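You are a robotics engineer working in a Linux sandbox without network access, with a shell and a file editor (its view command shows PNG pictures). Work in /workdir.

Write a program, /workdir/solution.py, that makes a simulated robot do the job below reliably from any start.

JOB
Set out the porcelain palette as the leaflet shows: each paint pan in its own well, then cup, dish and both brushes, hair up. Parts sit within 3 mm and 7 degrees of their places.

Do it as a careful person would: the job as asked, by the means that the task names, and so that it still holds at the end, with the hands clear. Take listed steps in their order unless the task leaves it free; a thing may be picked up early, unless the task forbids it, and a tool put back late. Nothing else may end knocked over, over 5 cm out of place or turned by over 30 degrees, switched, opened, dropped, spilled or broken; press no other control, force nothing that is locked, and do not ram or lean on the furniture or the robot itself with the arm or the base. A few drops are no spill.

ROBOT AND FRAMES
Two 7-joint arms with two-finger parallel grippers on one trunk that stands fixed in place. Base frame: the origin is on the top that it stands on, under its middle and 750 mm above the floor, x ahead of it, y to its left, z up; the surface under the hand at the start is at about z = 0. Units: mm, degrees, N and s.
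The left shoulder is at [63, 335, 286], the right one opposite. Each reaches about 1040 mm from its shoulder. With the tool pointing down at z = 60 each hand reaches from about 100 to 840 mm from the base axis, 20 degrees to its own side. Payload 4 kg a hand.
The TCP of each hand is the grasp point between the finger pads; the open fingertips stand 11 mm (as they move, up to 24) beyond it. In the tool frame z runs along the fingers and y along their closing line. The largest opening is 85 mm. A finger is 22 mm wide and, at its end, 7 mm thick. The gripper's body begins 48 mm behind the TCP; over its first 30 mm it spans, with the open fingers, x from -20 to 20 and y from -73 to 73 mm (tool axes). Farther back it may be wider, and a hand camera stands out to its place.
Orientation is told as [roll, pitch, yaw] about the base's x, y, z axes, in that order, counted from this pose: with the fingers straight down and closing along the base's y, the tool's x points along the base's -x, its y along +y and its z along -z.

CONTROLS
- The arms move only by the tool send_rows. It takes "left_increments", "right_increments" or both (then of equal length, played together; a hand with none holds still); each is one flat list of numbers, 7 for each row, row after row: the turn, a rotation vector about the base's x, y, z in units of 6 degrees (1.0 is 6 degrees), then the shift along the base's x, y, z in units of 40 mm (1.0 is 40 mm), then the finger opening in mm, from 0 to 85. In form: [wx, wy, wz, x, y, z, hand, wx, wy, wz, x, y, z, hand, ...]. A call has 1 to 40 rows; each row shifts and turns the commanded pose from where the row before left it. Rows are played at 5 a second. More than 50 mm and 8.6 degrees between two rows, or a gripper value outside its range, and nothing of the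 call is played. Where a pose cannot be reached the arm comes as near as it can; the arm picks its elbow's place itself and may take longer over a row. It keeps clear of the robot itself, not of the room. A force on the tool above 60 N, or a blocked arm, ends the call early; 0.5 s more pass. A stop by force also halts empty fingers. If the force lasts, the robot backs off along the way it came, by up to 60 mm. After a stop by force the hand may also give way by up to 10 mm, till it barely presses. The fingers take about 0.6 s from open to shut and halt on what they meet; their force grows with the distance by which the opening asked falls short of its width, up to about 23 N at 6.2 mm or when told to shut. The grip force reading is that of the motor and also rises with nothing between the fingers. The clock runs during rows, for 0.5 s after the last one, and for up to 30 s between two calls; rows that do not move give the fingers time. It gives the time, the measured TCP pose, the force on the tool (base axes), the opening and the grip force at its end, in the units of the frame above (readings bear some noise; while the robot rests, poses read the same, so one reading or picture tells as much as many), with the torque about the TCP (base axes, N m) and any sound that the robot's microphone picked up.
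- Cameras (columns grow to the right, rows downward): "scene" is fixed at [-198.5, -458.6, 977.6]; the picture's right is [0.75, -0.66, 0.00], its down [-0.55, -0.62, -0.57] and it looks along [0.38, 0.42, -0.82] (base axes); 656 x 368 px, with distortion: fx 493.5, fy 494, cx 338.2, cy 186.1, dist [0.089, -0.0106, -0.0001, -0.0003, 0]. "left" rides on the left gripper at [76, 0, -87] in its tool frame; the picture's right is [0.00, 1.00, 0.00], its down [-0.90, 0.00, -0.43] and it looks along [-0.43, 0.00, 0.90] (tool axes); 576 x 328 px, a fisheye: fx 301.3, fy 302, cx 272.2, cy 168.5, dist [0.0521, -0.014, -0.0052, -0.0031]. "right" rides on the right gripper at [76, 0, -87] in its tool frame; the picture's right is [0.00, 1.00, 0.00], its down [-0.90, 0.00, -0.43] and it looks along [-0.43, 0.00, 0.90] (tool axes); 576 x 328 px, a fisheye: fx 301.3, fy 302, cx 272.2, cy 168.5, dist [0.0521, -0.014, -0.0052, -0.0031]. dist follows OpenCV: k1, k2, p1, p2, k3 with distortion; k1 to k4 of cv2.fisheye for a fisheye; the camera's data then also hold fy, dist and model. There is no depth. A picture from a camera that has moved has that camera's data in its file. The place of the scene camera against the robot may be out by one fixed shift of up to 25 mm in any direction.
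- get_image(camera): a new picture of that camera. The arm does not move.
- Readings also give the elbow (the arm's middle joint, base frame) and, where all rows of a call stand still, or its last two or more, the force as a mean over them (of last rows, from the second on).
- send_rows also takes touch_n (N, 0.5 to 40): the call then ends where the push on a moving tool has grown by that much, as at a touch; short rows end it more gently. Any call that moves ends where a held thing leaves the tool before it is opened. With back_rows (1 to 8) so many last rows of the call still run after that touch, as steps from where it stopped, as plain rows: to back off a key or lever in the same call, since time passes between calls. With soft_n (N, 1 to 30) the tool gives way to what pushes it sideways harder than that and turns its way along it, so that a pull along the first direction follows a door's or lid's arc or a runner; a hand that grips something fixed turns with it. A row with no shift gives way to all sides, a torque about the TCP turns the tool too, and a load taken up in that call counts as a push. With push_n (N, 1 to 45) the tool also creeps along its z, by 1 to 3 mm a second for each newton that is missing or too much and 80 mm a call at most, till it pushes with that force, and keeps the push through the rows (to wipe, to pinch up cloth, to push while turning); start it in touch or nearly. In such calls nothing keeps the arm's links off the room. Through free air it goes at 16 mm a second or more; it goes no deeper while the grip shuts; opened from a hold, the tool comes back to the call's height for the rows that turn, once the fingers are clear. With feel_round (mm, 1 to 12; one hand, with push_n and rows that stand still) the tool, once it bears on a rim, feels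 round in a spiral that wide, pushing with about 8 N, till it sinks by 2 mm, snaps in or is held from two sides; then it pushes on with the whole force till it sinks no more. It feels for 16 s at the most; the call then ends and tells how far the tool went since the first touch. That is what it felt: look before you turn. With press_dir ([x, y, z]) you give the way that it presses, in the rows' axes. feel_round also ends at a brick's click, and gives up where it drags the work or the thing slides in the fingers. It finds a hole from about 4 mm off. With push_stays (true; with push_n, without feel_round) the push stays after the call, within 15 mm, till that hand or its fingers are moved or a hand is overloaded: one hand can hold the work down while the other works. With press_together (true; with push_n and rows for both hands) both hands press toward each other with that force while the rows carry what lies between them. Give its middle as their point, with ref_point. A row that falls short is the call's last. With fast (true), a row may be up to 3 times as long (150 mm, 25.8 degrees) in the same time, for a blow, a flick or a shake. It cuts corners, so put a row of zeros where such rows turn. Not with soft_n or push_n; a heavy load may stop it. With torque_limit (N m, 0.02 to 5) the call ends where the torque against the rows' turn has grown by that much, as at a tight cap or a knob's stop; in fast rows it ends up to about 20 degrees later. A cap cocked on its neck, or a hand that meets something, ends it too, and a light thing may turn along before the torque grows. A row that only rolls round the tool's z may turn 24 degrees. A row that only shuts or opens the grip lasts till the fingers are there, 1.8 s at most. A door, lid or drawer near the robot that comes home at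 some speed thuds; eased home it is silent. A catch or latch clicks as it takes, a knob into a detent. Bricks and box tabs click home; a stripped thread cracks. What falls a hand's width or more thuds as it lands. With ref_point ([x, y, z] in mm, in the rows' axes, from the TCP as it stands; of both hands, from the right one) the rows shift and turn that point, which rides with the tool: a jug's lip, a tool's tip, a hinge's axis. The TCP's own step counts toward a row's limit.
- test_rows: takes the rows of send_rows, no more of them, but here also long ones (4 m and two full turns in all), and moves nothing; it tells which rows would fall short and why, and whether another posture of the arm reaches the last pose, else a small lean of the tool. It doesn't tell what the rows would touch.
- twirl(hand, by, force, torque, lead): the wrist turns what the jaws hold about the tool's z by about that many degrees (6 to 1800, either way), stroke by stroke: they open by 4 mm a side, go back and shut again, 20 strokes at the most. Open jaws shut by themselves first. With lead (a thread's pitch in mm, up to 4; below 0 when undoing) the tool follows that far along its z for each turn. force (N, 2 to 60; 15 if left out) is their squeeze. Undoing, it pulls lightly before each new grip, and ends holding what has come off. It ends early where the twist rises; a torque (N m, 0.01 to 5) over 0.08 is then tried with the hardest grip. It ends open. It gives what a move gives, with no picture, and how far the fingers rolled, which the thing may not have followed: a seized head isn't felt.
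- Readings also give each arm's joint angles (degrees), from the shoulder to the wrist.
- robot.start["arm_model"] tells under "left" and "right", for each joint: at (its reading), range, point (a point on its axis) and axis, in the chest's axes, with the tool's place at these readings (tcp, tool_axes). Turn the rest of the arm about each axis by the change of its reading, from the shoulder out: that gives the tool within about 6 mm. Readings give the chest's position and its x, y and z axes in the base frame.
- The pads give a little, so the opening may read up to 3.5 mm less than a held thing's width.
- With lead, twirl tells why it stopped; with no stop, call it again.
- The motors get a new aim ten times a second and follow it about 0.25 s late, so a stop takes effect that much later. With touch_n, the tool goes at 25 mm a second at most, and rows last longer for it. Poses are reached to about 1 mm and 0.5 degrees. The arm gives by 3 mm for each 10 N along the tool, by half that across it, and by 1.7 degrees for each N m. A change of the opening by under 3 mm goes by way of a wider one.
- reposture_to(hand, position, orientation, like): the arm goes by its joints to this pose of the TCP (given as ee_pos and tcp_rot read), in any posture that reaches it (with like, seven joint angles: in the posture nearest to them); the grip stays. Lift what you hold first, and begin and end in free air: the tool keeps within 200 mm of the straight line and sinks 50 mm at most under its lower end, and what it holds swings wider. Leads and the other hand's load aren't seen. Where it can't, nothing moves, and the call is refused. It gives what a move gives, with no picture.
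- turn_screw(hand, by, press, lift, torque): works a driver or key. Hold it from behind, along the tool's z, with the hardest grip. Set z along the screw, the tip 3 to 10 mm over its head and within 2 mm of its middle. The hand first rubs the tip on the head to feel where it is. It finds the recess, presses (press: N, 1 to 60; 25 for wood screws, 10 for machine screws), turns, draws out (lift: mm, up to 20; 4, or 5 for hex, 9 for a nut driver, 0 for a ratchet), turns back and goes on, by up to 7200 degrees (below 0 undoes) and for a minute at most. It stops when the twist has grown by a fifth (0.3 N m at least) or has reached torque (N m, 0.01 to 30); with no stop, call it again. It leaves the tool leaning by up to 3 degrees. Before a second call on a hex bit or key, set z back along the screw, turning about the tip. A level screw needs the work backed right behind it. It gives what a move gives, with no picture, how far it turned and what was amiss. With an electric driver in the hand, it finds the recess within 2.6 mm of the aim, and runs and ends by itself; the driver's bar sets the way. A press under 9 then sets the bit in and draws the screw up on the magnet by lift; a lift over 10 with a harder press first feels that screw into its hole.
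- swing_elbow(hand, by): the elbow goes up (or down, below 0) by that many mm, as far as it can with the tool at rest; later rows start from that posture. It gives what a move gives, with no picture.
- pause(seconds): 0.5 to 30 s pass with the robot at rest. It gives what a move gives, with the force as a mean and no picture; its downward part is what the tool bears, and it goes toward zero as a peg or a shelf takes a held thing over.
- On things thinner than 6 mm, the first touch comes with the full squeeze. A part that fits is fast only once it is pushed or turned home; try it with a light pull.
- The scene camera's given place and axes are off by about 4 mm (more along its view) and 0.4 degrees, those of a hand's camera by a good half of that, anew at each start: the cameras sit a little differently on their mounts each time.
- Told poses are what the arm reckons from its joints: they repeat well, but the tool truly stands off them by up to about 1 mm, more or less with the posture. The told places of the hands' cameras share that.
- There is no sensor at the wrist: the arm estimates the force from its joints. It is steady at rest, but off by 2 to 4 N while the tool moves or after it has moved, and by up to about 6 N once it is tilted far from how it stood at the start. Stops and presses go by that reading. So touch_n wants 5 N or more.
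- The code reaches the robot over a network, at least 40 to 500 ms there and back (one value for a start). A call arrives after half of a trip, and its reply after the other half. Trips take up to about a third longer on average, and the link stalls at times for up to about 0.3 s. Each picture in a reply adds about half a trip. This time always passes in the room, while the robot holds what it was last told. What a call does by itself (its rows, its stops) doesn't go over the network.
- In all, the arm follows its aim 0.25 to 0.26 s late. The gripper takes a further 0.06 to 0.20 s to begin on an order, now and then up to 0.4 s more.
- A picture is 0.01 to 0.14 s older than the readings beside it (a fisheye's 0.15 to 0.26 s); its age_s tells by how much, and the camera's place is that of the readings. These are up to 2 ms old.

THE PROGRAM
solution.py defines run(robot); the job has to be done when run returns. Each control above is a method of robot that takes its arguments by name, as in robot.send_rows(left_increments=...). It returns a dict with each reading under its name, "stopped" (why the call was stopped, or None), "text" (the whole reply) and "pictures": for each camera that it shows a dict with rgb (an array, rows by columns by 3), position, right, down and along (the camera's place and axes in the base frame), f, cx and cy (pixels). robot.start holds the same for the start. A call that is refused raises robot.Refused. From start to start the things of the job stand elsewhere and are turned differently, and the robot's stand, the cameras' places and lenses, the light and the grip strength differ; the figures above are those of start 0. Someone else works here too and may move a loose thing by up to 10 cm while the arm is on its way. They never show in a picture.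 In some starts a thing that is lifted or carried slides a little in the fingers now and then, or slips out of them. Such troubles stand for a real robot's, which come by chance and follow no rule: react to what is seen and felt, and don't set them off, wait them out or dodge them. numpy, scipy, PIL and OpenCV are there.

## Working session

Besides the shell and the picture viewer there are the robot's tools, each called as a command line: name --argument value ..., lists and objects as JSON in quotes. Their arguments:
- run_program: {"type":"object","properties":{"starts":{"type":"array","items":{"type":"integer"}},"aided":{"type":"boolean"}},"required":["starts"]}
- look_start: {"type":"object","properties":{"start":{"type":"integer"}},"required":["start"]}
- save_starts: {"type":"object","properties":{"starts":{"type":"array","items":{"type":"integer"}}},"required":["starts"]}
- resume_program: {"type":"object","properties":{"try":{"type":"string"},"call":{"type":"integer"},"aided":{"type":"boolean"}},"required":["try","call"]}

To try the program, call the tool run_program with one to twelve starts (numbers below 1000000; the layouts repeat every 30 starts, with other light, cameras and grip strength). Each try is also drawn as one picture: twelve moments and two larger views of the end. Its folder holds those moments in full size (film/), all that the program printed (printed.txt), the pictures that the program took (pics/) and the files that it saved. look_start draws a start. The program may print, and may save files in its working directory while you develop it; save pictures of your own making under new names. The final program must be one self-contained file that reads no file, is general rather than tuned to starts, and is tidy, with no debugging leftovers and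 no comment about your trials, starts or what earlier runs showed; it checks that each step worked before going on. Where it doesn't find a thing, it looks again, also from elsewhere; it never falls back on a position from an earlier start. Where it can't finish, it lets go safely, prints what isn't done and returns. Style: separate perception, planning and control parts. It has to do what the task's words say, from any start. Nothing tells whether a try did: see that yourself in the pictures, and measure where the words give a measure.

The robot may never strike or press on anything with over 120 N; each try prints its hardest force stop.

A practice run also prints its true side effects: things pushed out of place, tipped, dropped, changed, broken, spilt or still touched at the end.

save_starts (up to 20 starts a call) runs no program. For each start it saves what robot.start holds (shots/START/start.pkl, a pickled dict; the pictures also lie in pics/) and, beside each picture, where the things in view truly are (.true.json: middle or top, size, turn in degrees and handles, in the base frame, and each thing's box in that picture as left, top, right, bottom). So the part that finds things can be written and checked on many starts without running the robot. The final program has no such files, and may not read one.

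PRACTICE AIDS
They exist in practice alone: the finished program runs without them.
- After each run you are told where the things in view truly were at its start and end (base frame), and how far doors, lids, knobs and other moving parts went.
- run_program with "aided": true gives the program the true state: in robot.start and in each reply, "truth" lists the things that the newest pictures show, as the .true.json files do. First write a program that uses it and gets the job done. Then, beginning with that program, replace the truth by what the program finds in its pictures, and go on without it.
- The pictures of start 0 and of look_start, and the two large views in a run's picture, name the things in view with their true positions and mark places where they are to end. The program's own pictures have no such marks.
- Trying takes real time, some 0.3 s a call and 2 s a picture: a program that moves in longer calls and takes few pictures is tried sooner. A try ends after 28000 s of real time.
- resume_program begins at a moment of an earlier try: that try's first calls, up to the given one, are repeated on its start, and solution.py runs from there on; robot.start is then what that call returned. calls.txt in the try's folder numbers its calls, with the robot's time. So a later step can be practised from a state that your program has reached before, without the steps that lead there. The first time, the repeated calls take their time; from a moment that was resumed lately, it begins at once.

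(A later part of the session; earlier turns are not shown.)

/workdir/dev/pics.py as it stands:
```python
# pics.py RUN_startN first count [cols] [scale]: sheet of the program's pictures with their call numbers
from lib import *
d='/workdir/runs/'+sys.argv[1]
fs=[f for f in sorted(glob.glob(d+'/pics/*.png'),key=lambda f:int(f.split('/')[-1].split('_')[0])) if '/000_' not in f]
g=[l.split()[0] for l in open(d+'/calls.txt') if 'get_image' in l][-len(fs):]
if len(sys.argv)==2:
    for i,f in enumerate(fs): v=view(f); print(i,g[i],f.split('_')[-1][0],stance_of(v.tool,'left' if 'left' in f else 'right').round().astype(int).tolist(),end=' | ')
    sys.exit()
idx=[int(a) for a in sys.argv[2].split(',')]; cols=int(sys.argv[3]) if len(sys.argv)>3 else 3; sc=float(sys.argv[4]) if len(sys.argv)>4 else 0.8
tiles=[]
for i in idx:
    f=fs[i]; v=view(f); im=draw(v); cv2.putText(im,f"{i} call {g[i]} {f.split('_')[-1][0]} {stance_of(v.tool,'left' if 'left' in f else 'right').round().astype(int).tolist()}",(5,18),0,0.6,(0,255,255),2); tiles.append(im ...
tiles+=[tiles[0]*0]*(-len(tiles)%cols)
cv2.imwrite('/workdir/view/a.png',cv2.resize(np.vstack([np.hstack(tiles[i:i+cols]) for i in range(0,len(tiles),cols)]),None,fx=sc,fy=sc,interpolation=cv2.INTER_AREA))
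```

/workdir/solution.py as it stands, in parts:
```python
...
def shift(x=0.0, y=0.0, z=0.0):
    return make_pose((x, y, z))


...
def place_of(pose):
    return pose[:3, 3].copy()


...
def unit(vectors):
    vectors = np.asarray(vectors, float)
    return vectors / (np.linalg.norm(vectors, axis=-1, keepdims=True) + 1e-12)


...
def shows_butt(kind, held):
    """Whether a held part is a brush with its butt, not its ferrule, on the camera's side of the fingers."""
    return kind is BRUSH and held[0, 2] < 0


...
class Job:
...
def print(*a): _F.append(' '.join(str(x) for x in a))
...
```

```bash
cd /workdir && cat dev/t_mc.py; cat /tmp/bash_jobs.1000/439ba86453ee/stdout | tail -5
```

```text
from lib import *
import os
ROOM={}
for d in sorted(glob.glob('/workdir/runs/0[123][0-9]_start*/log.pkl')):
    d=os.path.dirname(d); k=int(d.split('start')[1])%30
    if int(os.path.basename(d)[:3]) in (14,15,16,23,25,30,31): ROOM[k]=pickle.load(open(d+'/log.pkl','rb'))[1]
def world_of(st,rng,noise=1.0):
    th=truth(st); p=th['porcelain palette']; table,foot,_=ROOM[st]
    table=tuple(c+rng.normal(0,3*noise,2) for c in table); foot=foot@flat_pose(*rng.normal(0,3*noise,2),0,rng.normal(0,0.7*noise))
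    W=World(table,foot,flat_pose(*(p['centre'][:2]+rng.normal(0,noise,2)),0,p['yaw'])); P={}
    for n,(k,_) in SEATS.items():
        if k is BRUSH:
            t=th.get('red mop brush'); f=flat_pose(*t['centre'][:2],0,t['yaw']+90)@shift(62.5-89,50*(n[0]=='b')); pose=lying(f,20)
        else:
            t=th.get({'cup':'water cup','dish':'mixing dish'}.get(n,n.replace(' pan',' paint pan')))
            pose=flat_pose(*t['centre'][:2],0,t['yaw'])
        P[n]=Part(k,shift(*rng.normal(0,noise,2))@pose,n,100,3,np.zeros(12)); W.parts.append(P[n])
    W.locate_rest(); return W,P
def solve(W,part,n):
    now={s:parking_stance(s) for s in SIDES}
    for k in range(3):
        m=plan_move(W,part,W.seat(n),now,[])
        if m is None: return 'NONE'
        g=m.grasp
        if next(Planner(W).routes(g.side,parking_stance(g.side),g.hover,hand_balls(g.opening)),None) is None: return 'NOHOVER'
        if next(Planner(W,part).routes(g.side,raised(g.stance,LIFT),g.waiting(m.release),g.balls),None) is None: return 'NOCARRY'
        if m.seats: return '' if k==0 else 'halt'
        part.pose=tool_pose(m.release)@m.grasp.held
    return 'LOOP'
def one(a):
    st,seed=a; rng=np.random.default_rng(seed*100+st); W,P=world_of(st,rng,1.5); out=[]
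    for n,part in P.items():
        r=solve(W,part,n)
        if r: out.append((st,n,r))
        W.forget(part); W.placed.append(n)
    return out
if __name__=='__main__':
    from multiprocessing import Pool; from collections import Counter
    print(sorted(set(range(30))-set(ROOM)))
    c=Counter(e for r in Pool(2).map(one,[(s,k) for s in sorted(ROOM) for k in range(int(sys.argv[1]))],1) for e in r)
    for k in sorted(c): print(k,c[k])
476 848.2 s send_rows
477 865.4 s send_rows
478 866.7 s send_rows
479 868.3 s send_rows
480 868.5 s test_rows
```

run_program --starts '[133,163,193,223,162,156]'

```text
start 133: the program ran to its end; ended at 858 s after 513 calls; force stops 0; side effects: none; picture: runs/040_start133/film.png
truly, at the start (base frame, mm): porcelain palette middle [189.0, -160.0, 23.0], turned 177.0 degrees; yellow paint pan middle [390.0, -356.0, 8.0], turned -54.0 degrees; orange paint pan middle [330.0, -20.0, 8.0], turned -67.0 degrees; red paint pan middle [232.0, -492.0, 8.0], turned -121.0 degrees; pink paint pan middle [463.0, -138.0, 8.0], turned -3.0 degrees; purple paint pan middle [116.0, 40.0, 8.0], turned 69.0 degrees; blue paint pan middle [478.0, -206.0, 8.0], turned 108.0 degrees; teal paint pan middle [421.0, 108.0, 8.0], turned 130.0 degrees; green paint pan middle [198.0, -394.0, 8.0], turned 81.0 degrees; ochre paint pan middle [297.0, -399.0, 8.0], turned -101.0 degrees; brown paint pan middle [373.0, -272.0, 8.0], turned -82.0 degrees; grey paint pan middle [471.0, -61.0, 8.0], turned -95.0 degrees; black paint pan middle [371.0, 223.0, 8.0], turned -7.0 degrees; water cup middle [344.0, 70.0, 25.0], turned 159.0 degrees; mixing dish middle [164.0, 173.0, 10.0], turned 79.0 degrees; red mop brush middle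 [445.0, -497.0, 20.0], turned -80.0 degrees
truly, at the end (base frame, mm): porcelain palette middle [189.0, -159.0, 23.0], turned 177.0 degrees; yellow paint pan middle [292.0, -156.0, 17.0], turned -3.0 degrees; orange paint pan middle [251.0, -154.0, 17.0], turned -4.0 degrees; red paint pan middle [210.0, -152.0, 17.0], turned -3.0 degrees; pink paint pan middle [169.0, -149.0, 17.0], turned -3.0 degrees; purple paint pan middle [128.0, -147.0, 17.0], turned -3.0 degrees; blue paint pan middle [87.0, -144.0, 17.0], turned 177.0 degrees; teal paint pan middle [295.0, -105.0, 17.0], turned 177.0 degrees; green paint pan middle [254.0, -103.0, 17.0], turned 177.0 degrees; ochre paint pan middle [213.0, -101.0, 17.0], turned -3.0 degrees; brown paint pan middle [172.0, -98.0, 17.0], turned -3.0 degrees; grey paint pan middle [131.0, -96.0, 17.0], turned 177.0 degrees; black paint pan middle [90.0, -93.0, 17.0], turned -3.0 degrees; water cup middle [278.0, -215.0, 35.0], turned 155.0 degrees; mixing dish middle [205.0, -212.0, 20.0], turned 87.0 degrees; red mop brush middle [128.0, -209.0, 105.0], turned 120.0 degrees

start 163: the program ran to its end; ended at 935 s after 490 calls; force stops 0; side effects: none; picture: runs/040_start163/film.png
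truly, at the start (base frame, mm): porcelain palette middle [189.0, -160.0, 23.0], turned 177.0 degrees; yellow paint pan middle [390.0, -356.0, 8.0], turned -54.0 degrees; orange paint pan middle [330.0, -20.0, 8.0], turned -67.0 degrees; red paint pan middle [232.0, -492.0, 8.0], turned -121.0 degrees; pink paint pan middle [463.0, -138.0, 8.0], turned -3.0 degrees; purple paint pan middle [116.0, 40.0, 8.0], turned 69.0 degrees; blue paint pan middle [478.0, -206.0, 8.0], turned 108.0 degrees; teal paint pan middle [421.0, 108.0, 8.0], turned 130.0 degrees; green paint pan middle [198.0, -394.0, 8.0], turned 81.0 degrees; ochre paint pan middle [297.0, -399.0, 8.0], turned -101.0 degrees; brown paint pan middle [373.0, -272.0, 8.0], turned -82.0 degrees; grey paint pan middle [471.0, -61.0, 8.0], turned -95.0 degrees; black paint pan middle [371.0, 223.0, 8.0], turned -7.0 degrees; water cup middle [344.0, 70.0, 25.0], turned 159.0 degrees; mixing dish middle [164.0, 173.0, 10.0], turned 79.0 degrees; red mop brush middle [445.0, -497.0, 20.0], turned -80.0 degrees
truly, at the end (base frame, mm): porcelain palette middle [189.0, -160.0, 23.0], turned 177.0 degrees; yellow paint pan middle [292.0, -157.0, 17.0], turned -3.0 degrees; orange paint pan middle [251.0, -155.0, 17.0], turned -3.0 degrees; red paint pan middle [210.0, -153.0, 17.0], turned -3.0 degrees; pink paint pan middle [170.0, -150.0, 17.0], turned -3.0 degrees; purple paint pan middle [128.0, -149.0, 17.0], turned -2.0 degrees; blue paint pan middle [87.0, -146.0, 17.0], turned 177.0 degrees; teal paint pan middle [295.0, -106.0, 17.0], turned 177.0 degrees; green paint pan middle [254.0, -104.0, 17.0], turned 177.0 degrees; ochre paint pan middle [213.0, -102.0, 17.0], turned -3.0 degrees; brown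 paint pan middle [172.0, -100.0, 17.0], turned -3.0 degrees; grey paint pan middle [130.0, -97.0, 17.0], turned 177.0 degrees; black paint pan middle [89.0, -96.0, 17.0], turned -3.0 degrees; water cup middle [278.0, -217.0, 35.0], turned 157.0 degrees; mixing dish middle [205.0, -213.0, 20.0], turned 87.0 degrees; red mop brush middle [130.0, -209.0, 105.0], turned 121.0 degrees

start 193: the program ran to its end; ended at 940 s after 510 calls; force stops 0; side effects: none; picture: runs/040_start193/film.png
truly, at the start (base frame, mm): porcelain palette middle [189.0, -160.0, 23.0], turned 177.0 degrees; yellow paint pan middle [390.0, -356.0, 8.0], turned -54.0 degrees; orange paint pan middle [330.0, -20.0, 8.0], turned -67.0 degrees; red paint pan middle [232.0, -492.0, 8.0], turned -121.0 degrees; pink paint pan middle [463.0, -138.0, 8.0], turned -3.0 degrees; purple paint pan middle [116.0, 40.0, 8.0], turned 69.0 degrees; blue paint pan middle [478.0, -206.0, 8.0], turned 108.0 degrees; teal paint pan middle [420.0, 108.0, 8.0], turned 130.0 degrees; green paint pan middle [199.0, -394.0, 8.0], turned 81.0 degrees; ochre paint pan middle [297.0, -399.0, 8.0], turned -101.0 degrees; brown paint pan middle [373.0, -272.0, 8.0], turned -82.0 degrees; grey paint pan middle [471.0, -61.0, 8.0], turned -95.0 degrees; black paint pan middle [371.0, 223.0, 8.0], turned -7.0 degrees; water cup middle [344.0, 70.0, 25.0], turned 159.0 degrees; mixing dish middle [164.0, 173.0, 10.0], turned 79.0 degrees; red mop brush middle [446.0, -496.0, 20.0], turned -80.0 degrees
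truly, at the end (base frame, mm): porcelain palette middle [189.0, -160.0, 23.0], turned 177.0 degrees; yellow paint pan middle [292.0, -157.0, 17.0], turned -3.0 degrees; orange paint pan middle [251.0, -155.0, 17.0], turned -3.0 degrees; red paint pan middle [210.0, -153.0, 17.0], turned -3.0 degrees; pink paint pan middle [169.0, -150.0, 17.0], turned -3.0 degrees; purple paint pan middle [128.0, -148.0, 17.0], turned -3.0 degrees; blue paint pan middle [87.0, -146.0, 17.0], turned 177.0 degrees; teal paint pan middle [294.0, -106.0, 17.0], turned 177.0 degrees; green paint pan middle [254.0, -104.0, 17.0], turned 177.0 degrees; ochre paint pan middle [213.0, -102.0, 17.0], turned -3.0 degrees; brown paint pan middle [172.0, -100.0, 17.0], turned -3.0 degrees; grey paint pan middle [131.0, -98.0, 17.0], turned 177.0 degrees; black paint pan middle [90.0, -95.0, 17.0], turned -3.0 degrees; water cup middle [279.0, -217.0, 35.0], turned 156.0 degrees; mixing dish middle [205.0, -213.0, 20.0], turned 87.0 degrees; red mop brush middle [130.0, -209.0, 105.0], turned 120.0 degrees

start 223: the program ran to its end; ended at 944 s after 504 calls; force stops 0; side effects: none; picture: runs/040_start223/film.png
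truly, at the start (base frame, mm): porcelain palette middle [189.0, -160.0, 23.0], turned 177.0 degrees; yellow paint pan middle [390.0, -356.0, 8.0], turned -54.0 degrees; orange paint pan middle [330.0, -20.0, 8.0], turned -67.0 degrees; red paint pan middle [232.0, -492.0, 8.0], turned -121.0 degrees; pink paint pan middle [463.0, -138.0, 8.0], turned -3.0 degrees; purple paint pan middle [116.0, 40.0, 8.0], turned 69.0 degrees; blue paint pan middle [478.0, -206.0, 8.0], turned 108.0 degrees; teal paint pan middle [421.0, 108.0, 8.0], turned 130.0 degrees; green paint pan middle [198.0, -394.0, 8.0], turned 81.0 degrees; ochre paint pan middle [297.0, -399.0, 8.0], turned -101.0 degrees; brown paint pan middle [373.0, -272.0, 8.0], turned -82.0 degrees; grey paint pan middle [471.0, -61.0, 8.0], turned -95.0 degrees; black paint pan middle [371.0, 223.0, 8.0], turned -7.0 degrees; water cup middle [344.0, 70.0, 25.0], turned 159.0 degrees; mixing dish middle [164.0, 173.0, 10.0], turned 79.0 degrees; red mop brush middle [445.0, -497.0, 20.0], turned -80.0 degrees
truly, at the end (base frame, mm): porcelain palette middle [189.0, -160.0, 23.0], turned 177.0 degrees; yellow paint pan middle [292.0, -157.0, 17.0], turned -3.0 degrees; orange paint pan middle [251.0, -155.0, 17.0], turned -4.0 degrees; red paint pan middle [210.0, -153.0, 17.0], turned -3.0 degrees; pink paint pan middle [169.0, -151.0, 17.0], turned -3.0 degrees; purple paint pan middle [128.0, -149.0, 17.0], turned -3.0 degrees; blue paint pan middle [87.0, -146.0, 17.0], turned 177.0 degrees; teal paint pan middle [295.0, -106.0, 17.0], turned 177.0 degrees; green paint pan middle [254.0, -104.0, 17.0], turned 176.0 degrees; ochre paint pan middle [213.0, -102.0, 17.0], turned -3.0 degrees; brown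 paint pan middle [172.0, -99.0, 17.0], turned -3.0 degrees; grey paint pan middle [131.0, -98.0, 17.0], turned 177.0 degrees; black paint pan middle [90.0, -95.0, 17.0], turned -3.0 degrees; water cup middle [278.0, -217.0, 35.0], turned 157.0 degrees; mixing dish middle [205.0, -213.0, 20.0], turned 87.0 degrees; red mop brush middle [129.0, -211.0, 105.0], turned 120.0 degrees

start 162: the program ran to its end; ended at 728 s after 459 calls; force stops 0; side effects: none; picture: runs/040_start162/film.png
truly, at the start (base frame, mm): porcelain palette middle [215.0, 34.0, 23.0], turned -178.0 degrees; yellow paint pan middle [447.0, 103.0, 8.0], turned 25.0 degrees; orange paint pan middle [180.0, 227.0, 8.0], turned -165.0 degrees; red paint pan middle [260.0, -127.0, 8.0], turned -49.0 degrees; pink paint pan middle [463.0, 515.0, 8.0], turned 76.0 degrees; purple paint pan middle [469.0, 230.0, 8.0], turned 173.0 degrees; blue paint pan middle [394.0, 199.0, 8.0], turned 36.0 degrees; teal paint pan middle [296.0, 393.0, 8.0], turned -18.0 degrees; green paint pan middle [316.0, -338.0, 8.0], turned -126.0 degrees; ochre paint pan middle [169.0, -117.0, 8.0], turned 148.0 degrees; brown paint pan middle [418.0, -111.0, 8.0], turned -142.0 degrees; grey paint pan middle [395.0, 140.0, 8.0], turned 17.0 degrees; black paint pan middle [390.0, 436.0, 8.0], turned 74.0 degrees; water cup middle [577.0, 328.0, 25.0], turned 129.0 degrees; mixing dish middle [389.0, 290.0, 10.0], turned 113.0 degrees; red mop brush middle [370.0, -246.0, 20.0], turned -109.0 degrees
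truly, at the end (base frame, mm): porcelain palette middle [215.0, 34.0, 23.0], turned -178.0 degrees; yellow paint pan middle [317.0, 46.0, 17.0], turned 2.0 degrees; orange paint pan middle [276.0, 45.0, 17.0], turned -178.0 degrees; red paint pan middle [235.0, 43.0, 17.0], turned 2.0 degrees; pink paint pan middle [194.0, 41.0, 17.0], turned 2.0 degrees; purple paint pan middle [153.0, 39.0, 17.0], turned -178.0 degrees; blue paint pan middle [113.0, 38.0, 17.0], turned 2.0 degrees; teal paint pan middle [315.0, 97.0, 17.0], turned 2.0 degrees; green paint pan middle [274.0, 96.0, 17.0], turned 2.0 degrees; ochre paint pan middle [233.0, 94.0, 17.0], turned -178.0 degrees; brown paint pan middle [192.0, 92.0, 17.0], turned -178.0 degrees; grey paint pan middle [151.0, 90.0, 17.0], turned 2.0 degrees; black paint pan middle [110.0, 89.0, 17.0], turned 2.0 degrees; water cup middle [310.0, -14.0, 35.0], turned 116.0 degrees; mixing dish middle [235.0, -17.0, 20.0], turned 92.0 degrees; red mop brush middle [161.0, -20.0, 105.0], turned -135.0 degrees

start 156: the program ran to its end; ended at 1007 s after 498 calls; force stops 0; side effects: none; picture: runs/040_start156/film.png
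truly, at the start (base frame, mm): porcelain palette middle [292.0, 150.0, 23.0], turned -79.0 degrees; yellow paint pan middle [119.0, 26.0, 8.0], turned 112.0 degrees; orange paint pan middle [441.0, 261.0, 8.0], turned 156.0 degrees; red paint pan middle [391.0, -118.0, 8.0], turned -60.0 degrees; pink paint pan middle [446.0, 109.0, 8.0], turned -39.0 degrees; purple paint pan middle [76.0, 418.0, 8.0], turned -13.0 degrees; blue paint pan middle [307.0, -352.0, 8.0], turned -81.0 degrees; teal paint pan middle [438.0, 511.0, 8.0], turned -37.0 degrees; green paint pan middle [432.0, -41.0, 8.0], turned 36.0 degrees; ochre paint pan middle [407.0, -202.0, 8.0], turned 154.0 degrees; brown paint pan middle [216.0, -98.0, 8.0], turned 48.0 degrees; grey paint pan middle [260.0, 386.0, 8.0], turned -78.0 degrees; black paint pan middle [265.0, 453.0, 8.0], turned -52.0 degrees; water cup middle [344.0, 380.0, 25.0], turned 33.0 degrees; mixing dish middle [317.0, 553.0, 10.0], turned 179.0 degrees; red mop brush middle [280.0, -221.0, 20.0], turned -63.0 degrees
truly, at the end (base frame, mm): porcelain palette middle [292.0, 150.0, 23.0], turned -79.0 degrees; yellow paint pan middle [265.0, 249.0, 17.0], turned 101.0 degrees; orange paint pan middle [272.0, 209.0, 17.0], turned 101.0 degrees; red paint pan middle [280.0, 168.0, 17.0], turned -79.0 degrees; pink paint pan middle [288.0, 128.0, 17.0], turned -79.0 degrees; purple paint pan middle [295.0, 88.0, 17.0], turned 101.0 degrees; blue paint pan middle [303.0, 47.0, 17.0], turned -79.0 degrees; teal paint pan middle [215.0, 239.0, 17.0], turned -79.0 degrees; green paint pan middle [222.0, 199.0, 17.0], turned 101.0 degrees; ochre paint pan middle [230.0, 159.0, 17.0], turned 100.0 degrees; brown paint pan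 middle [237.0, 118.0, 17.0], turned 101.0 degrees; grey paint pan middle [245.0, 78.0, 17.0], turned -79.0 degrees; black paint pan middle [253.0, 38.0, 17.0], turned -79.0 degrees; water cup middle [326.0, 250.0, 35.0], turned 29.0 degrees; mixing dish middle [339.0, 177.0, 20.0], turned 101.0 degrees; red mop brush middle [353.0, 104.0, 105.0], turned -105.0 degrees
```

```bash
cd /workdir && kill -- -$(cat /tmp/bash_jobs.1000/439ba86453ee/pid) 2>/dev/null; for s in 133 163 193 223 162 156; do echo "== $s"; sed -n '/^red brush/,$p' runs/040_start$s/log.txt | grep -v "cannot follow\|  pal \|seating .* pan\|seating cup\|seating dish\|unwind" | cut -c1-170; done
```

```text
== 133
red brush 656.7
   pick right [ 427.67 -499.78   43.28    9.78  -30.  ] 30.0 pic 93 j3 4.8
   gripped pic 94 w 8.0 d [-0.23 -0.02  0.13] [-0.  0.  0.] 10 10
red brush: it isn't where it was seen
   pick left [ 243.5  -381.1    27.48 -119.91   30.  ] 30.0 pic 97 j3 -38.9
   gripped pic 98 w 8.0 d [ 1.38  0.02 -1.05] [ 0.  0. -0.] 4 5
   over seat pic 99 w 8.0 d [-0.04  0.38 -0.01] [ 0.  0. -0.] 5 5
   touch [ 0.35 -0.79  0.39  0.06  0.1 ]
   LEAN red brush 0.43 true None
   placed pic 100 None
   seating red brush True pic 100 38 56 [-0.18  0.08  2.75 -0.83  0.55 -0.  ]
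black brush 754.0
   pick right [ 419.55 -450.91   43.28    9.37  -30.  ] 30.0 pic 101 j3 11.3
   gripped pic 102 w 8.0 d [-0.76  0.01  0.41] [0. 0. 0.] 10 10
   pick left [ 245.88 -379.15   25.95 -118.68   45.  ] 30.0 pic 103 j3 -53.7
   gripped pic 104 w 8.0 d [ 1.91 -0.02 -1.16] [ 0.  0. -0.] 4 5
   over seat pic 105 w 8.0 d [ 0.1  -0.    0.05] [ 0.  0. -0.] 5 5
   touch [-0.33 -0.12  0.54 -0.04  0.  ]
   LEAN black brush 0.36 true None
   placed pic 106 None
   seating black brush True pic 106 55 56 [-0.09 -0.27  0.54  0.34 -0.7  -0.  ]
review 836.7
   seating red brush True pic 107 49 56 [ 0.52 -0.12  0.47 -1.75  1.08  0.  ]
   seating black brush True pic 107 28 32 [ 0.31  0.04  0.16 -0.47  0.17  0.  ]
The palette is set out.
END 858.3 16 cpu 28
== 163
red brush 719.3
   pick right [ 427.95 -499.06   43.28    9.87  -30.  ] 30.0 pic 88 j3 19.4
   gripped pic 89 w 7.9 d [-0.52 -0.    0.33] [-0. -0.  0.] 10 10
   pick left [ 245.01 -381.1    27.48 -120.12   30.  ] 30.0 pic 90 j3 -28.1
   gripped pic 91 w 7.9 d [ 0.91  0.02 -0.68] [-0.  0.  0.] 5 5
   over seat pic 92 w 7.9 d [0.06 0.32 0.02] [-0.  0.  0.] 5 5
   touch [ 0.45 -0.75  0.57 -0.08  0.2 ]
   LEAN red brush 0.41 true None
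   placed pic 93 None
   seating red brush True pic 93 38 56 [-0.23 -0.18  0.74 -0.27  0.32 -0.  ]
black brush 798.7
   pick right [ 419.25 -450.34   43.28    9.66  -30.  ] 30.0 pic 94 j3 25.4
   gripped pic 95 w 7.9 d [ 0.18 -0.01 -0.1 ] [ 0. -0. -0.] 8 10
   pick left [ 246.77 -378.79   25.95 -119.02   45.  ] 30.0 pic 96 j3 -47.1
   gripped pic 97 w 7.9 d [ 0.25  0.01 -0.15] [ 0.  0. -0.] 5 5
   over seat pic 98 w 7.9 d [-0.29 -0.08 -0.16] [ 0. -0. -0.] 5 5
   touch [-0.05 -0.25 -0.29  0.14 -0.1 ]
   LEAN black brush 1.75 true None
   LEAN black brush 0.33 true None
   placed pic 100 None
   seating black brush True pic 100 46 56 [ 0.12  0.47  0.4   0.48 -0.18  0.  ]
review 910.3
   seating red brush True pic 101 47 55 [ 0.03 -0.06  0.18 -0.38  0.29  0.  ]
   seating black brush True pic 101 27 32 [-0.4   0.73  0.14  0.11  0.08 -0.  ]
The palette is set out.
END 935.0 16 cpu 27
== 193
red brush 713.1
   pick right [ 428.34 -499.18   43.28    9.7   -30.  ] 30.0 pic 93 j3 -9.4
   gripped pic 94 w 8.0 d [-0.68 -0.    0.36] [-0.  0.  0.] 10 10
   pick left [ 242.07 -381.73   27.48 -118.27   30.  ] 30.0 pic 95 j3 -33.4
   gripped pic 96 w 8.0 d [ 0.08 -0.01 -0.06] [ 0.  0. -0.] 5 5
   over seat pic 97 w 8.0 d [ 0.05 -0.16  0.02] [ 0.  0. -0.] 4 5
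   touch [-0.04 -0.75  0.03 -0.3  -0.4 ]
   LEAN red brush 2.0 true None
   LEAN red brush 0.11 true None
   placed pic 99 None
   seating red brush True pic 99 46 56 [-0.3   0.34  0.81 -0.18  0.43 -0.  ]
black brush 804.1
   pick right [ 419.85 -450.44   43.28    9.55  -30.  ] 30.0 pic 100 j3 -0.8
   gripped pic 101 w 8.0 d [-0.64 -0.02  0.41] [-0. -0.  0.] 10 10
   pick left [ 246.81 -378.43   25.95 -119.46   45.  ] 30.0 pic 102 j3 -50.0
   gripped pic 103 w 8.0 d [ 0.18  0.04 -0.11] [ 0.  0. -0.] 5 5
   over seat pic 104 w 8.0 d [-0.16  0.39 -0.09] [-0.  0.  0.] 5 5
   touch [0.34 0.09 0.61 0.05 0.1 ]
   LEAN black brush 0.59 true None
   placed pic 105 None
   seating black brush True pic 105 48 56 [-0.19  0.31  0.75  0.43  0.09 -0.  ]
review 900.0
   seating red brush True pic 106 48 54 [ 0.01 -0.2   0.14 -0.6   0.29  0.  ]
   seating black brush True pic 106 22 32 [-0.13  0.2   0.16 -0.32  0.06  0.  ]
The palette is set out.
END 939.8 16 cpu 28
== 223
red brush 715.0
   pick right [ 427.99 -498.9    43.28    9.42  -30.  ] 30.0 pic 91 j3 2.9
   gripped pic 92 w 8.0 d [-0.53 -0.02  0.34] [-0. -0. -0.] 10 10
   pick left [ 243.25 -382.89   27.48 -118.39   30.  ] 30.0 pic 93 j3 -1.7
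   gripped pic 94 w 8.0 d [-0.41 -0.01  0.29] [ 0. -0. -0.] 5 5
   over seat pic 95 w 8.0 d [ 0.11 -0.33  0.04] [ 0.  0. -0.] 4 5
   touch [ 0.63 -0.33 -0.08 -0.24 -0.1 ]
   LEAN red brush 1.05 true None
   LEAN red brush 1.82 true None
   LEAN red brush 0.89 true None
   placed pic 98 None
   seating red brush True pic 98 42 56 [-0.19  0.25  0.46 -1.3   0.61  0.  ]
black brush 822.0
   pick right [ 419.34 -449.97   43.28    9.44  -30.  ] 30.0 pic 99 j3 9.8
   gripped pic 100 w 8.0 d [-0.6   0.04  0.28] [-0.    0.01  0.  ] 10 10
   pick left [ 247.05 -378.37   25.95 -119.95   45.  ] 30.0 pic 101 j3 -34.8
   gripped pic 102 w 8.0 d [-0.51  0.06  0.29] [ 0. -0. -0.] 5 5
   over seat pic 103 w 8.0 d [-0.3   0.   -0.17] [-0. -0.  0.] 5 5
   touch [-0.23 -0.51 -0.52  0.08 -0.11]
   LEAN black brush 0.24 true None
   placed pic 104 None
   seating black brush True pic 104 52 54 [-0.06  0.54 -0.25 -0.14 -0.13  0.  ]
review 919.5
   seating red brush True pic 105 46 56 [ 0.28 -0.16  0.41 -2.12  0.78  0.  ]
   seating black brush True pic 105 24 32 [-0.29  0.99  0.14  0.23  0.3  -0.  ]
The palette is set out.
END 943.9 16 cpu 27
== 162
red brush 605.5
   pick right [ 357.67 -241.48   35.25  -19.02  -45.  ] 30.0 pic 92 j3 4.6
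   gripped pic 93 w 8.0 d [-0.4  -0.    0.34] [0.   0.01 0.  ] 5 10
   over seat pic 94 w 8.0 d [-0.17  0.16  0.54] [-0.  0.  0.] 5 10
   touch [-0.47 -0.48 -0.79  0.03  0.01]
   LEAN red brush 0.94 true None
   placed pic 95 None
   seating red brush True pic 95 33 54 [ 0.25  1.12  0.27 -0.21 -0.8   0.  ]
black brush 643.3
   pick right [ 368.7  -193.26   43.28  -18.87  -30.  ] 30.0 pic 96 j3 -27.0
   gripped pic 97 w 8.0 d [-0.51 -0.03  0.29] [0. 0. 0.] 5 5
   pick left [ 194.36 -179.45   25.95 -179.47   45.  ] 30.0 pic 98 j3 -16.2
   gripped pic 99 w 8.0 d [ 0.74 -0.02 -0.45] [-0.  0.  0.] 5 5
   over seat pic 100 w 8.0 d [-0.26 -0.08 -0.14] [-0. -0.  0.] 5 5
   touch [ 0.32 -0.73  0.33  0.   -0.3 ]
   LEAN black brush 0.42 true None
   placed pic 101 None
   seating black brush True pic 101 48 54 [ 0.06 -0.01  0.15  0.95  0.52 -0.  ]
review 710.2
   seating red brush True pic 102 53 54 [ 0.19 -0.34  0.16  0.19 -0.28 -0.  ]
   seating black brush True pic 102 56 56 [-0.13  0.19  0.23  0.28  0.03 -0.  ]
The palette is set out.
END 723.7 16 cpu 26
== 156
red brush 850.2
   pick right [ 263.02 -228.97   36.78   26.26  -30.  ] 30.0 pic 103 j3 -17.3
   gripped pic 104 w 7.9 d [-0.34 -0.    0.18] [-0.  0.  0.] 6 10
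   over seat pic 105 w 7.9 d [ 0.05  0.05 -0.18] [-0.  0.  0.] 6 10
   touch [ 0.13  0.01 -0.41  0.06  0.3 ]
   LEAN red brush 0.18 true None
   placed pic 106 None
   seating red brush True pic 106 43 56 [ 0.09 -0.05  0.25 -0.17 -0.17 -0.  ]
black brush 897.8
   pick left [ 241.2  -183.97   36.78 -153.14   30.  ] 30.0 pic 107 j3 -35.7
   gripped pic 108 w 7.9 d [ 0.04 -0.   -0.03] [ 0.  0. -0.] 5 5
   over seat pic 109 w 7.9 d [-0.01 -0.22 -0.  ] [-0.  0.  0.] 5 5
   touch [-0.35 -0.03  0.24  0.31  0.1 ]
   LEAN black brush 0.73 true None
   placed pic 110 None
   seating black brush True pic 110 55 56 [ 0.4  -0.79  0.3  -0.11  0.04 -0.  ]
review 952.4
   seating red brush True pic 111 56 56 [ 0.22  0.5   0.44  0.09 -0.06 -0.  ]
   seating black brush True pic 111 51 56 [ 0.45  0.27  0.44  0.1  -0.27 -0.  ]
The palette is set out.
END 1007.0 16 cpu 28
```

```bash
cd /workdir && cat >> solution.py <<'EOF'
_pick3=Job.pick_up; _SIGN=[1]
def _pick4(self,hand,grasp):
    _pick3(self,hand,grasp)
    if shows_butt(grasp.part.kind,grasp.held):
        ray=unit(place_of(grasp.held)-place_of(hand.camera.mount)); axis=grasp.held[:3,2]
        across=np.linalg.norm(np.cross(ray,axis)); amount=_SIGN[0]*3.8/across; _SIGN[0]*=-1
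        grasp.held=shift(*ray*amount)@grasp.held; print('   INJECT',amount,ray*amount@axis)
Job.pick_up=_pick4
EOF
cd dev && python3 pics.py 040_start133 93,94,95,96 2 1; grep -n "^red brush" -A12 ../runs/040_start133/log.txt | cut -c1-160 | head -30
```

```text
186:red brush 656.7
187-   pick right [ 427.67 -499.78   43.28    9.78  -30.  ] 30.0 pic 93 j3 4.8
188-   gripped pic 94 w 8.0 d [-0.23 -0.02  0.13] [-0.  0.  0.] 10 10
189:red brush: it isn't where it was seen
190-   unwind left [ 88. -13.  65.  74.  13. 111. -19.] [ 16.  -3.  14.  73.   1. 109.  -2.]
191-   pick left [ 243.5  -381.1    27.48 -119.91   30.  ] 30.0 pic 97 j3 -38.9
192-   gripped pic 98 w 8.0 d [ 1.38  0.02 -1.05] [ 0.  0. -0.] 4 5
193-   over seat pic 99 w 8.0 d [-0.04  0.38 -0.01] [ 0.  0. -0.] 5 5
194-   pal 167 185 165 185 [ 2.33  1.51  2.3   0.05 -0.13 -0.01]
195-   touch [ 0.35 -0.79  0.39  0.06  0.1 ]
196-   pal 200 240 198 240 [-0.46  0.62  2.2  -0.02 -0.19 -0.02]
197-   LEAN red brush 0.43 true None
198-   placed pic 100 None
199-   seating red brush True pic 100 38 56 [-0.18  0.08  2.75 -0.83  0.55 -0.  ]
200-black brush 754.0
201-   pick right [ 419.55 -450.91   43.28    9.37  -30.  ] 30.0 pic 101 j3 11.3
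```

run_program --starts '[163,193,162]' --aided true

```text
start 163: the program ran to its end; ended at 937 s after 485 calls; force stops 0; side effects: none; picture: runs/041_start163/film.png
truly, at the start (base frame, mm): porcelain palette middle [189.0, -160.0, 23.0], turned 177.0 degrees; yellow paint pan middle [390.0, -356.0, 8.0], turned -54.0 degrees; orange paint pan middle [330.0, -20.0, 8.0], turned -67.0 degrees; red paint pan middle [232.0, -492.0, 8.0], turned -121.0 degrees; pink paint pan middle [463.0, -138.0, 8.0], turned -3.0 degrees; purple paint pan middle [116.0, 40.0, 8.0], turned 69.0 degrees; blue paint pan middle [478.0, -206.0, 8.0], turned 108.0 degrees; teal paint pan middle [421.0, 108.0, 8.0], turned 130.0 degrees; green paint pan middle [198.0, -394.0, 8.0], turned 81.0 degrees; ochre paint pan middle [297.0, -399.0, 8.0], turned -101.0 degrees; brown paint pan middle [373.0, -272.0, 8.0], turned -82.0 degrees; grey paint pan middle [471.0, -61.0, 8.0], turned -95.0 degrees; black paint pan middle [371.0, 223.0, 8.0], turned -7.0 degrees; water cup middle [344.0, 70.0, 25.0], turned 159.0 degrees; mixing dish middle [164.0, 173.0, 10.0], turned 79.0 degrees; red mop brush middle [445.0, -497.0, 20.0], turned -80.0 degrees
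truly, at the end (base frame, mm): porcelain palette middle [189.0, -160.0, 23.0], turned 177.0 degrees; yellow paint pan middle [292.0, -157.0, 17.0], turned -3.0 degrees; orange paint pan middle [251.0, -155.0, 17.0], turned -3.0 degrees; red paint pan middle [210.0, -153.0, 17.0], turned -3.0 degrees; pink paint pan middle [169.0, -151.0, 17.0], turned -3.0 degrees; purple paint pan middle [128.0, -149.0, 17.0], turned -3.0 degrees; blue paint pan middle [87.0, -147.0, 17.0], turned 177.0 degrees; teal paint pan middle [294.0, -106.0, 17.0], turned 177.0 degrees; green paint pan middle [254.0, -104.0, 17.0], turned 178.0 degrees; ochre paint pan middle [213.0, -102.0, 17.0], turned -3.0 degrees; brown paint pan middle [172.0, -100.0, 17.0], turned -3.0 degrees; grey paint pan middle [131.0, -98.0, 17.0], turned 177.0 degrees; black paint pan middle [90.0, -95.0, 17.0], turned -3.0 degrees; water cup middle [278.0, -217.0, 35.0], turned 156.0 degrees; mixing dish middle [205.0, -213.0, 20.0], turned 87.0 degrees; red mop brush middle [131.0, -209.0, 105.0], turned 123.0 degrees

start 193: the program ran to its end; ended at 944 s after 508 calls; force stops 0; side effects: none; picture: runs/041_start193/film.png
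truly, at the start (base frame, mm): porcelain palette middle [189.0, -160.0, 23.0], turned 177.0 degrees; yellow paint pan middle [390.0, -356.0, 8.0], turned -54.0 degrees; orange paint pan middle [330.0, -20.0, 8.0], turned -67.0 degrees; red paint pan middle [232.0, -492.0, 8.0], turned -121.0 degrees; pink paint pan middle [463.0, -138.0, 8.0], turned -3.0 degrees; purple paint pan middle [116.0, 40.0, 8.0], turned 69.0 degrees; blue paint pan middle [478.0, -206.0, 8.0], turned 108.0 degrees; teal paint pan middle [420.0, 108.0, 8.0], turned 130.0 degrees; green paint pan middle [199.0, -394.0, 8.0], turned 81.0 degrees; ochre paint pan middle [297.0, -399.0, 8.0], turned -101.0 degrees; brown paint pan middle [373.0, -272.0, 8.0], turned -82.0 degrees; grey paint pan middle [471.0, -61.0, 8.0], turned -95.0 degrees; black paint pan middle [371.0, 223.0, 8.0], turned -7.0 degrees; water cup middle [344.0, 70.0, 25.0], turned 159.0 degrees; mixing dish middle [164.0, 173.0, 10.0], turned 79.0 degrees; red mop brush middle [446.0, -496.0, 20.0], turned -80.0 degrees
truly, at the end (base frame, mm): porcelain palette middle [189.0, -160.0, 23.0], turned 177.0 degrees; yellow paint pan middle [292.0, -157.0, 17.0], turned -3.0 degrees; orange paint pan middle [251.0, -155.0, 17.0], turned -3.0 degrees; red paint pan middle [210.0, -152.0, 17.0], turned -3.0 degrees; pink paint pan middle [169.0, -151.0, 17.0], turned -3.0 degrees; purple paint pan middle [128.0, -148.0, 17.0], turned -3.0 degrees; blue paint pan middle [87.0, -147.0, 17.0], turned 178.0 degrees; teal paint pan middle [295.0, -106.0, 17.0], turned 177.0 degrees; green paint pan middle [254.0, -104.0, 17.0], turned 177.0 degrees; ochre paint pan middle [212.0, -102.0, 17.0], turned -3.0 degrees; brown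 paint pan middle [172.0, -100.0, 17.0], turned -3.0 degrees; grey paint pan middle [131.0, -98.0, 17.0], turned 177.0 degrees; black paint pan middle [90.0, -95.0, 17.0], turned -2.0 degrees; water cup middle [279.0, -216.0, 35.0], turned 157.0 degrees; mixing dish middle [205.0, -213.0, 20.0], turned 87.0 degrees; red mop brush middle [131.0, -209.0, 105.0], turned 120.0 degrees

start 162: the program ran to its end; ended at 729 s after 470 calls; force stops 0; side effects: none; picture: runs/041_start162/film.png
truly, at the start (base frame, mm): porcelain palette middle [215.0, 34.0, 23.0], turned -178.0 degrees; yellow paint pan middle [447.0, 103.0, 8.0], turned 25.0 degrees; orange paint pan middle [180.0, 227.0, 8.0], turned -165.0 degrees; red paint pan middle [260.0, -127.0, 8.0], turned -49.0 degrees; pink paint pan middle [463.0, 515.0, 8.0], turned 76.0 degrees; purple paint pan middle [469.0, 230.0, 8.0], turned 173.0 degrees; blue paint pan middle [394.0, 199.0, 8.0], turned 36.0 degrees; teal paint pan middle [296.0, 393.0, 8.0], turned -18.0 degrees; green paint pan middle [316.0, -338.0, 8.0], turned -126.0 degrees; ochre paint pan middle [169.0, -117.0, 8.0], turned 148.0 degrees; brown paint pan middle [418.0, -111.0, 8.0], turned -142.0 degrees; grey paint pan middle [395.0, 140.0, 8.0], turned 17.0 degrees; black paint pan middle [390.0, 436.0, 8.0], turned 74.0 degrees; water cup middle [577.0, 328.0, 25.0], turned 129.0 degrees; mixing dish middle [389.0, 290.0, 10.0], turned 113.0 degrees; red mop brush middle [370.0, -246.0, 20.0], turned -109.0 degrees
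truly, at the end (base frame, mm): porcelain palette middle [215.0, 34.0, 23.0], turned -178.0 degrees; yellow paint pan middle [317.0, 46.0, 17.0], turned 3.0 degrees; orange paint pan middle [277.0, 45.0, 17.0], turned -178.0 degrees; red paint pan middle [236.0, 43.0, 17.0], turned 2.0 degrees; pink paint pan middle [194.0, 41.0, 17.0], turned 2.0 degrees; purple paint pan middle [153.0, 39.0, 17.0], turned -178.0 degrees; blue paint pan middle [113.0, 38.0, 17.0], turned 3.0 degrees; teal paint pan middle [315.0, 97.0, 17.0], turned 2.0 degrees; green paint pan middle [274.0, 96.0, 17.0], turned 2.0 degrees; ochre paint pan middle [233.0, 94.0, 17.0], turned -178.0 degrees; brown paint pan middle [192.0, 92.0, 17.0], turned -178.0 degrees; grey paint pan middle [151.0, 91.0, 17.0], turned 2.0 degrees; black paint pan middle [110.0, 89.0, 17.0], turned 2.0 degrees; water cup middle [309.0, -15.0, 35.0], turned 116.0 degrees; mixing dish middle [235.0, -17.0, 20.0], turned 92.0 degrees; red mop brush middle [162.0, -20.0, 105.0], turned -135.0 degrees
```

View /workdir/view/a.png

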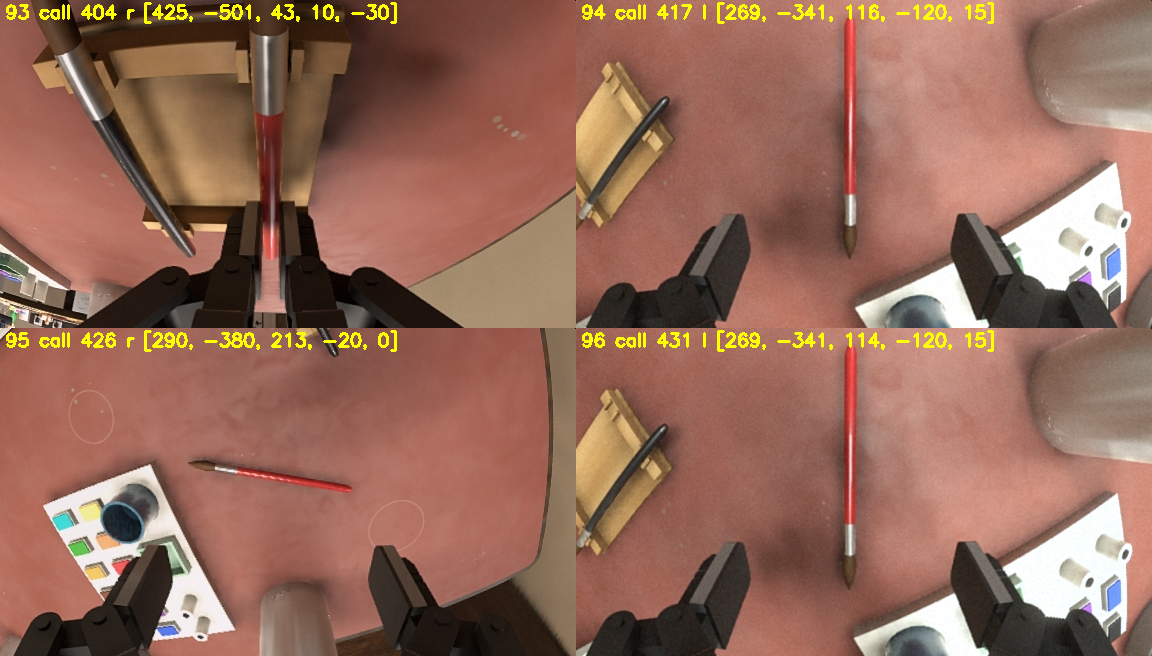

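```bash
cd /workdir && for s in 163 193 162; do echo "== $s"; sed -n '/^red brush/,$p' runs/041_start$s/log.txt | grep -v "cannot follow\|  pal \|seating \|unwind\|pick right" | cut -c1-170; done; sed -n '/^def shows_whole/,$p' src/34_search.py
```

```text
== 163
red brush 698.0
   gripped pic 84 w 7.9 d [-0.3   0.02  0.19] [-0. -0.  0.] 10 10 true-est [ 0.01  0.04 -0.02] tilt 90
   pick left [ 242.99 -382.42   27.48 -119.3    30.  ] 30.0 pic 85 j3 -31.4
   gripped pic 86 w 8.4 d [-0.4   0.01  0.3 ] [ 0. -0. -0.] 3 5 true-est [ 1.02 -0.75 -1.09] tilt 89
   INJECT 4.037807344308554 -1.3652154971003696
   over seat pic 87 w 8.4 d [0.35 0.34 0.13] [ 0.  0. -0.] 2 5 true-est [ 1.77 -1.15 -5.67] tilt 2
   touch [ 0.65 -0.82 27.98 -0.05 -0.1 ]
   again [-0.36  0.58  0.28 -0.05 -0.  ]
   LEAN red brush 0.36 true 0
   placed pic 88 (array([-0.92, -0.41, 89.3 ]), 0)
black brush 793.6
   gripped pic 90 w 7.9 d [-0.55  0.01  0.33] [ 0. -0. -0.] 10 10
   pick left [ 247.2  -378.41   25.95 -119.78   45.  ] 30.0 pic 91 j3 -48.9
   gripped pic 92 w 7.9 d [-0.13  0.03  0.08] [ 0. -0. -0.] 5 5
   INJECT -4.447192493077671 2.310189403911315
   over seat pic 93 w 7.9 d [-0.17  0.3  -0.1 ] [-0.  0.  0.] 5 5
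   touch [-0.47 -0.52 32.42  0.15 -0.1 ]
   again [ 0.44  0.09  0.32 -0.03 -0.3 ]
   LEAN black brush 0.56 true None
   placed pic 94 None
review 895.5
The palette is set out.
END 936.4 16 cpu 30
== 193
red brush 725.2
   gripped pic 92 w 8.0 d [-0.24 -0.01  0.15] [-0. -0.  0.] 10 10 true-est [ 0.6   0.01 -0.36] tilt 90
   pick left [ 243.91 -382.55   27.48 -120.13   30.  ] 30.0 pic 93 j3 -23.5
   gripped pic 94 w 8.0 d [ 0.14  0.01 -0.1 ] [ 0.  0. -0.] 5 5 true-est [ 0.79  0.27 -0.52] tilt 90
   INJECT 4.039696343211983 -1.3707924638975488
   over seat pic 95 w 8.0 d [-0.03 -0.   -0.01] [ 0. -0. -0.] 5 5 true-est [ 0.72  0.29 -4.48] tilt 0
   touch [-0.02 -0.71 28.63 -0.13 -0.2 ]
   again [ 0.67  0.18  0.4  -0.17  0.1 ]
   LEAN red brush 0.19 true 0
   placed pic 96 (array([-1.04,  0.21, 89.3 ]), 0)
black brush 805.8
   gripped pic 98 w 8.0 d [-0.68 -0.01  0.33] [ 0.    0.01 -0.  ] 8 10
   pick left [ 246.96 -378.23   25.95 -119.07   45.  ] 30.0 pic 99 j3 -43.9
   gripped pic 100 w 8.0 d [ 0.5   0.02 -0.3 ] [ 0.  0. -0.] 5 5
   INJECT -4.473525399227906 2.3605482853287305
   over seat pic 101 w 8.0 d [-0.23 -0.15 -0.13] [ 0. -0. -0.] 5 5
   touch [-0.31 -0.12 32.37  0.06 -0.  ]
   again [ 0.32 -0.33  0.37  0.06 -0.  ]
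   LEAN black brush 1.13 true None
   LEAN black brush 0.52 true None
   placed pic 103 None
review 918.7
The palette is set out.
END 943.4 16 cpu 30
== 162
red brush 574.3
   gripped pic 95 w 8.0 d [-0.56  0.    0.44] [0.   0.01 0.  ] 7 10 true-est [ 0.7   0.05 -0.55] tilt 90
   over seat pic 96 w 8.0 d [ 0.14  0.31 -0.55] [-0. -0.  0.] 6 10 true-est [ 0.11 -0.19  0.44] tilt 1
   touch [-0.89  0.   -0.02 -0.07  0.11]
   LEAN red brush 1.94 true 2
   LEAN red brush 0.38 true 0
   placed pic 98 (array([-0.24,  0.28, 89.3 ]), 0)
black brush 624.5
   gripped pic 100 w 8.0 d [-0.03  0.01  0.02] [ 0.  0. -0.] 4 5
   pick left [ 194.56 -179.66   25.95 -179.21   45.  ] 30.0 pic 101 j3 -11.8
   gripped pic 102 w 8.0 d [ 0.12 -0.01 -0.07] [ 0.  0. -0.] 5 5
   INJECT 4.462619505935789 -2.3398528917703043
   over seat pic 103 w 8.0 d [-0.18 -0.24 -0.1 ] [ 0. -0. -0.] 5 5
   touch [ 0.05 -0.52 27.52 -0.01 -0.3 ]
   again [-0.09  0.1  -0.78  0.06 -0.6 ]
   LEAN black brush 1.63 true 90
   placed pic 104 None
review 694.4
The palette is set out.
END 728.8 16 cpu 29
def shows_whole(view, kind, pose, blockers):
    outline = np.concatenate([edges for edges, _ in SHAPES[kind](carry(inverse(pose), view.eye))])
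    return view.slant(place_of(pose)) < 52 and view.sees(carry(pose, outline[:, 0]), blockers).mean() > 0.93


def standing_candidates(edges, kind):
    bare = edges.nearby(is_table(edges.rgb), 90) > 0.3
    if kind is PAN:
        seeds = bare & (edges.nearby(edges.strength, 5) < 500) & (edges.nearby(np.abs(edges.field), 36) > 0.2)
        sides = sides_of(rectangle(0 * Z, 20.0, 31.0, 5.0))
        return edges.matches(sides, 15.0, range(0, 180, 10), seeds, 0.3, 17, PAINT_CORE[::3])
    if kind is DISH:
        seeds = bare & (edges.nearby(is_pale(edges.rgb), 40) > 0.6)
        return edges.matches(sides_of(rectangle(0 * Z, 48.0, 48.0, 7.0)), 20.0, range(0, 90, 6), seeds, 0.6, 40)
    seeds = bare & (edges.nearby(is_bluish(edges.rgb), 55) > 0.1)
    return edges.matches(np.split(circle(0 * Z, 24.0, 36), 6), 50.0, [0], seeds, 0.65, 40)


def sight_standing(view, kind, guess, strength, blockers):
    """The sighting of a pan, the cup or the dish on the table, if a closer check bears a guess out."""
    bare, table_colour = table_around(view, kind, guess, blockers)
    if bare < 0.5 or not shows_whole(view, kind, guess, blockers):
        return None
    distance = gap_between(view.pose, guess)
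    reach = 900 / distance + 1
    fit = fit_pose(view, SHAPES[kind], guess, FLAT_SPREAD, (reach, reach / 2 + 1, 2), blockers)
    faint = strength < 0.45 or strength + fit.support < 1.1
    if faint and (kind is not PAN or strength + fit.support < 0.75):
        return None
    pose = fit.pose if gap_between(fit.pose, guess) < 5 else guess
    if kind is not PAN:
        return Sighting(kind, pose, distance, kind.name)
    paint = np.median(view.colours(carry(pose, PAINT_CORE)), 0)
    return Sighting(kind, pose, distance, misfits=paint_misfits(paint, table_colour), faint=faint)


def spot_brushes(view, edges, blockers):
    """Sightings of brushes that lie on their rest or on the table."""
    flanks = sides_of(rectangle(0 * Z, HANDLE_LENGTH, BRUSH.size[0], 8.0))[2:]
    sides = [half for flank in flanks for half in np.array_split(flank, 2)]
    sightings = []
    for name, is_handle in zip(BRUSH_NAMES, (is_scarlet, is_black)):
        handle = is_handle(edges.rgb)
        seeds = handle & (edges.nearby(handle, 24) < 0.6)
        guesses = []
        for _, flat in edges.matches(sides, edges.HEIGHT, np.arange(0, 180, 2.5), seeds, 0.6, 20):
            beside = carry(flat, [(x, y, edges.HEIGHT) for x in range(-40, 41, 5) for y in (-12, 12)])
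            height = AXIS_ON_REST if is_wood(view.colours(beside)).mean() > 0.4 else BRUSH.size[0] / 2
            flat[:2, 3] += (flat[:2, 3] - view.eye[:2]) * (edges.HEIGHT - height) / (view.eye[2] - edges.HEIGHT)
            guesses += [brush_along(view, flat @ turn(Z * angle), height, is_handle) for angle in (0, 180)]
        score, guess = max(guesses, key=lambda entry: entry[0], default=(0, None))
        if score > 0.6 and shows_whole(view, BRUSH, guess, blockers):
            fit = fit_pose(view, brush_shape, guess, (0.01, 3, 3, 2, 0.01, 0.01), (5, 4, 3, 2), blockers,
                           pivot=guess @ shift(z=HANDLE_LENGTH / 2))
            if fit.support > 0.4:
                sightings.append(Sighting(BRUSH, fit.pose, gap_between(view.pose, fit.pose), name))
    return sightings


def brush_along(view, flat, axis_height, is_handle):
    """Slides along a line to where a handle ends in a bright ferrule and hair; gives a score and the pose."""
    colours = view.colours(carry(flat, level_grid((-140, -3), (190, 3.1), 1.0, axis_height)))
    handle, core = is_handle(colours).mean(1) > 0.25, colours[:, 1:-1].mean(1)
    brightness = np.log(core[:, 2] + 10)
    starts = np.arange(10, 150)

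    def mean(values, first, last):
        return values[starts[:, None] + np.arange(first, last)].mean(1)

    length, ferrule_end = round(HANDLE_LENGTH), round(FERRULE_END)
    ferrule = mean(brightness, length, ferrule_end)
    steps = [ferrule - mean(brightness, first, first + 10) for first in (length - 10, ferrule_end)]
    whole = mean(handle, 0, length) ** 3 * (1 - mean(handle, -12, -4))
    metal = 1 - mean(is_table(core), length, ferrule_end) ** 3
    hair = mean(is_brownish(core), ferrule_end + 2, ferrule_end + 12) > 0.3
    scores = (np.min(steps, 0) + np.mean(steps, 0)) * whole * metal * hair
    return scores.max(), lying(flat @ shift(starts[scores.argmax()] - 140.5 + length / 2), axis_height)


def spot_things(view, table, blockers):
    """All that a view shows; of two sightings that overlap, the larger or clearer one counts."""
    edges = EdgeMap(view, table)
    sightings = spot_brushes(view, edges, blockers)
    taken = [BRUSH.box(sighting.pose, 6) for sighting in sightings]
    for kinds in ((CUP, DISH), (PAN,)):
        candidates = [(*candidate, kind) for kind in kinds for candidate in standing_candidates(edges, kind)]
        for strength, guess, kind in sorted(candidates, key=lambda candidate: -candidate[0]):
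            if any(box.hides(view.eye, carry(guess, Z * (kind.size[2] - 1))) for box in taken):
                continue
            sighting = sight_standing(view, kind, guess, strength, blockers)
            sightings += [sighting] if sighting else []
            if (sighting and not sighting.faint) or strength > 0.7:
                taken.append(kind.box(guess, 6))
    return sightings
```

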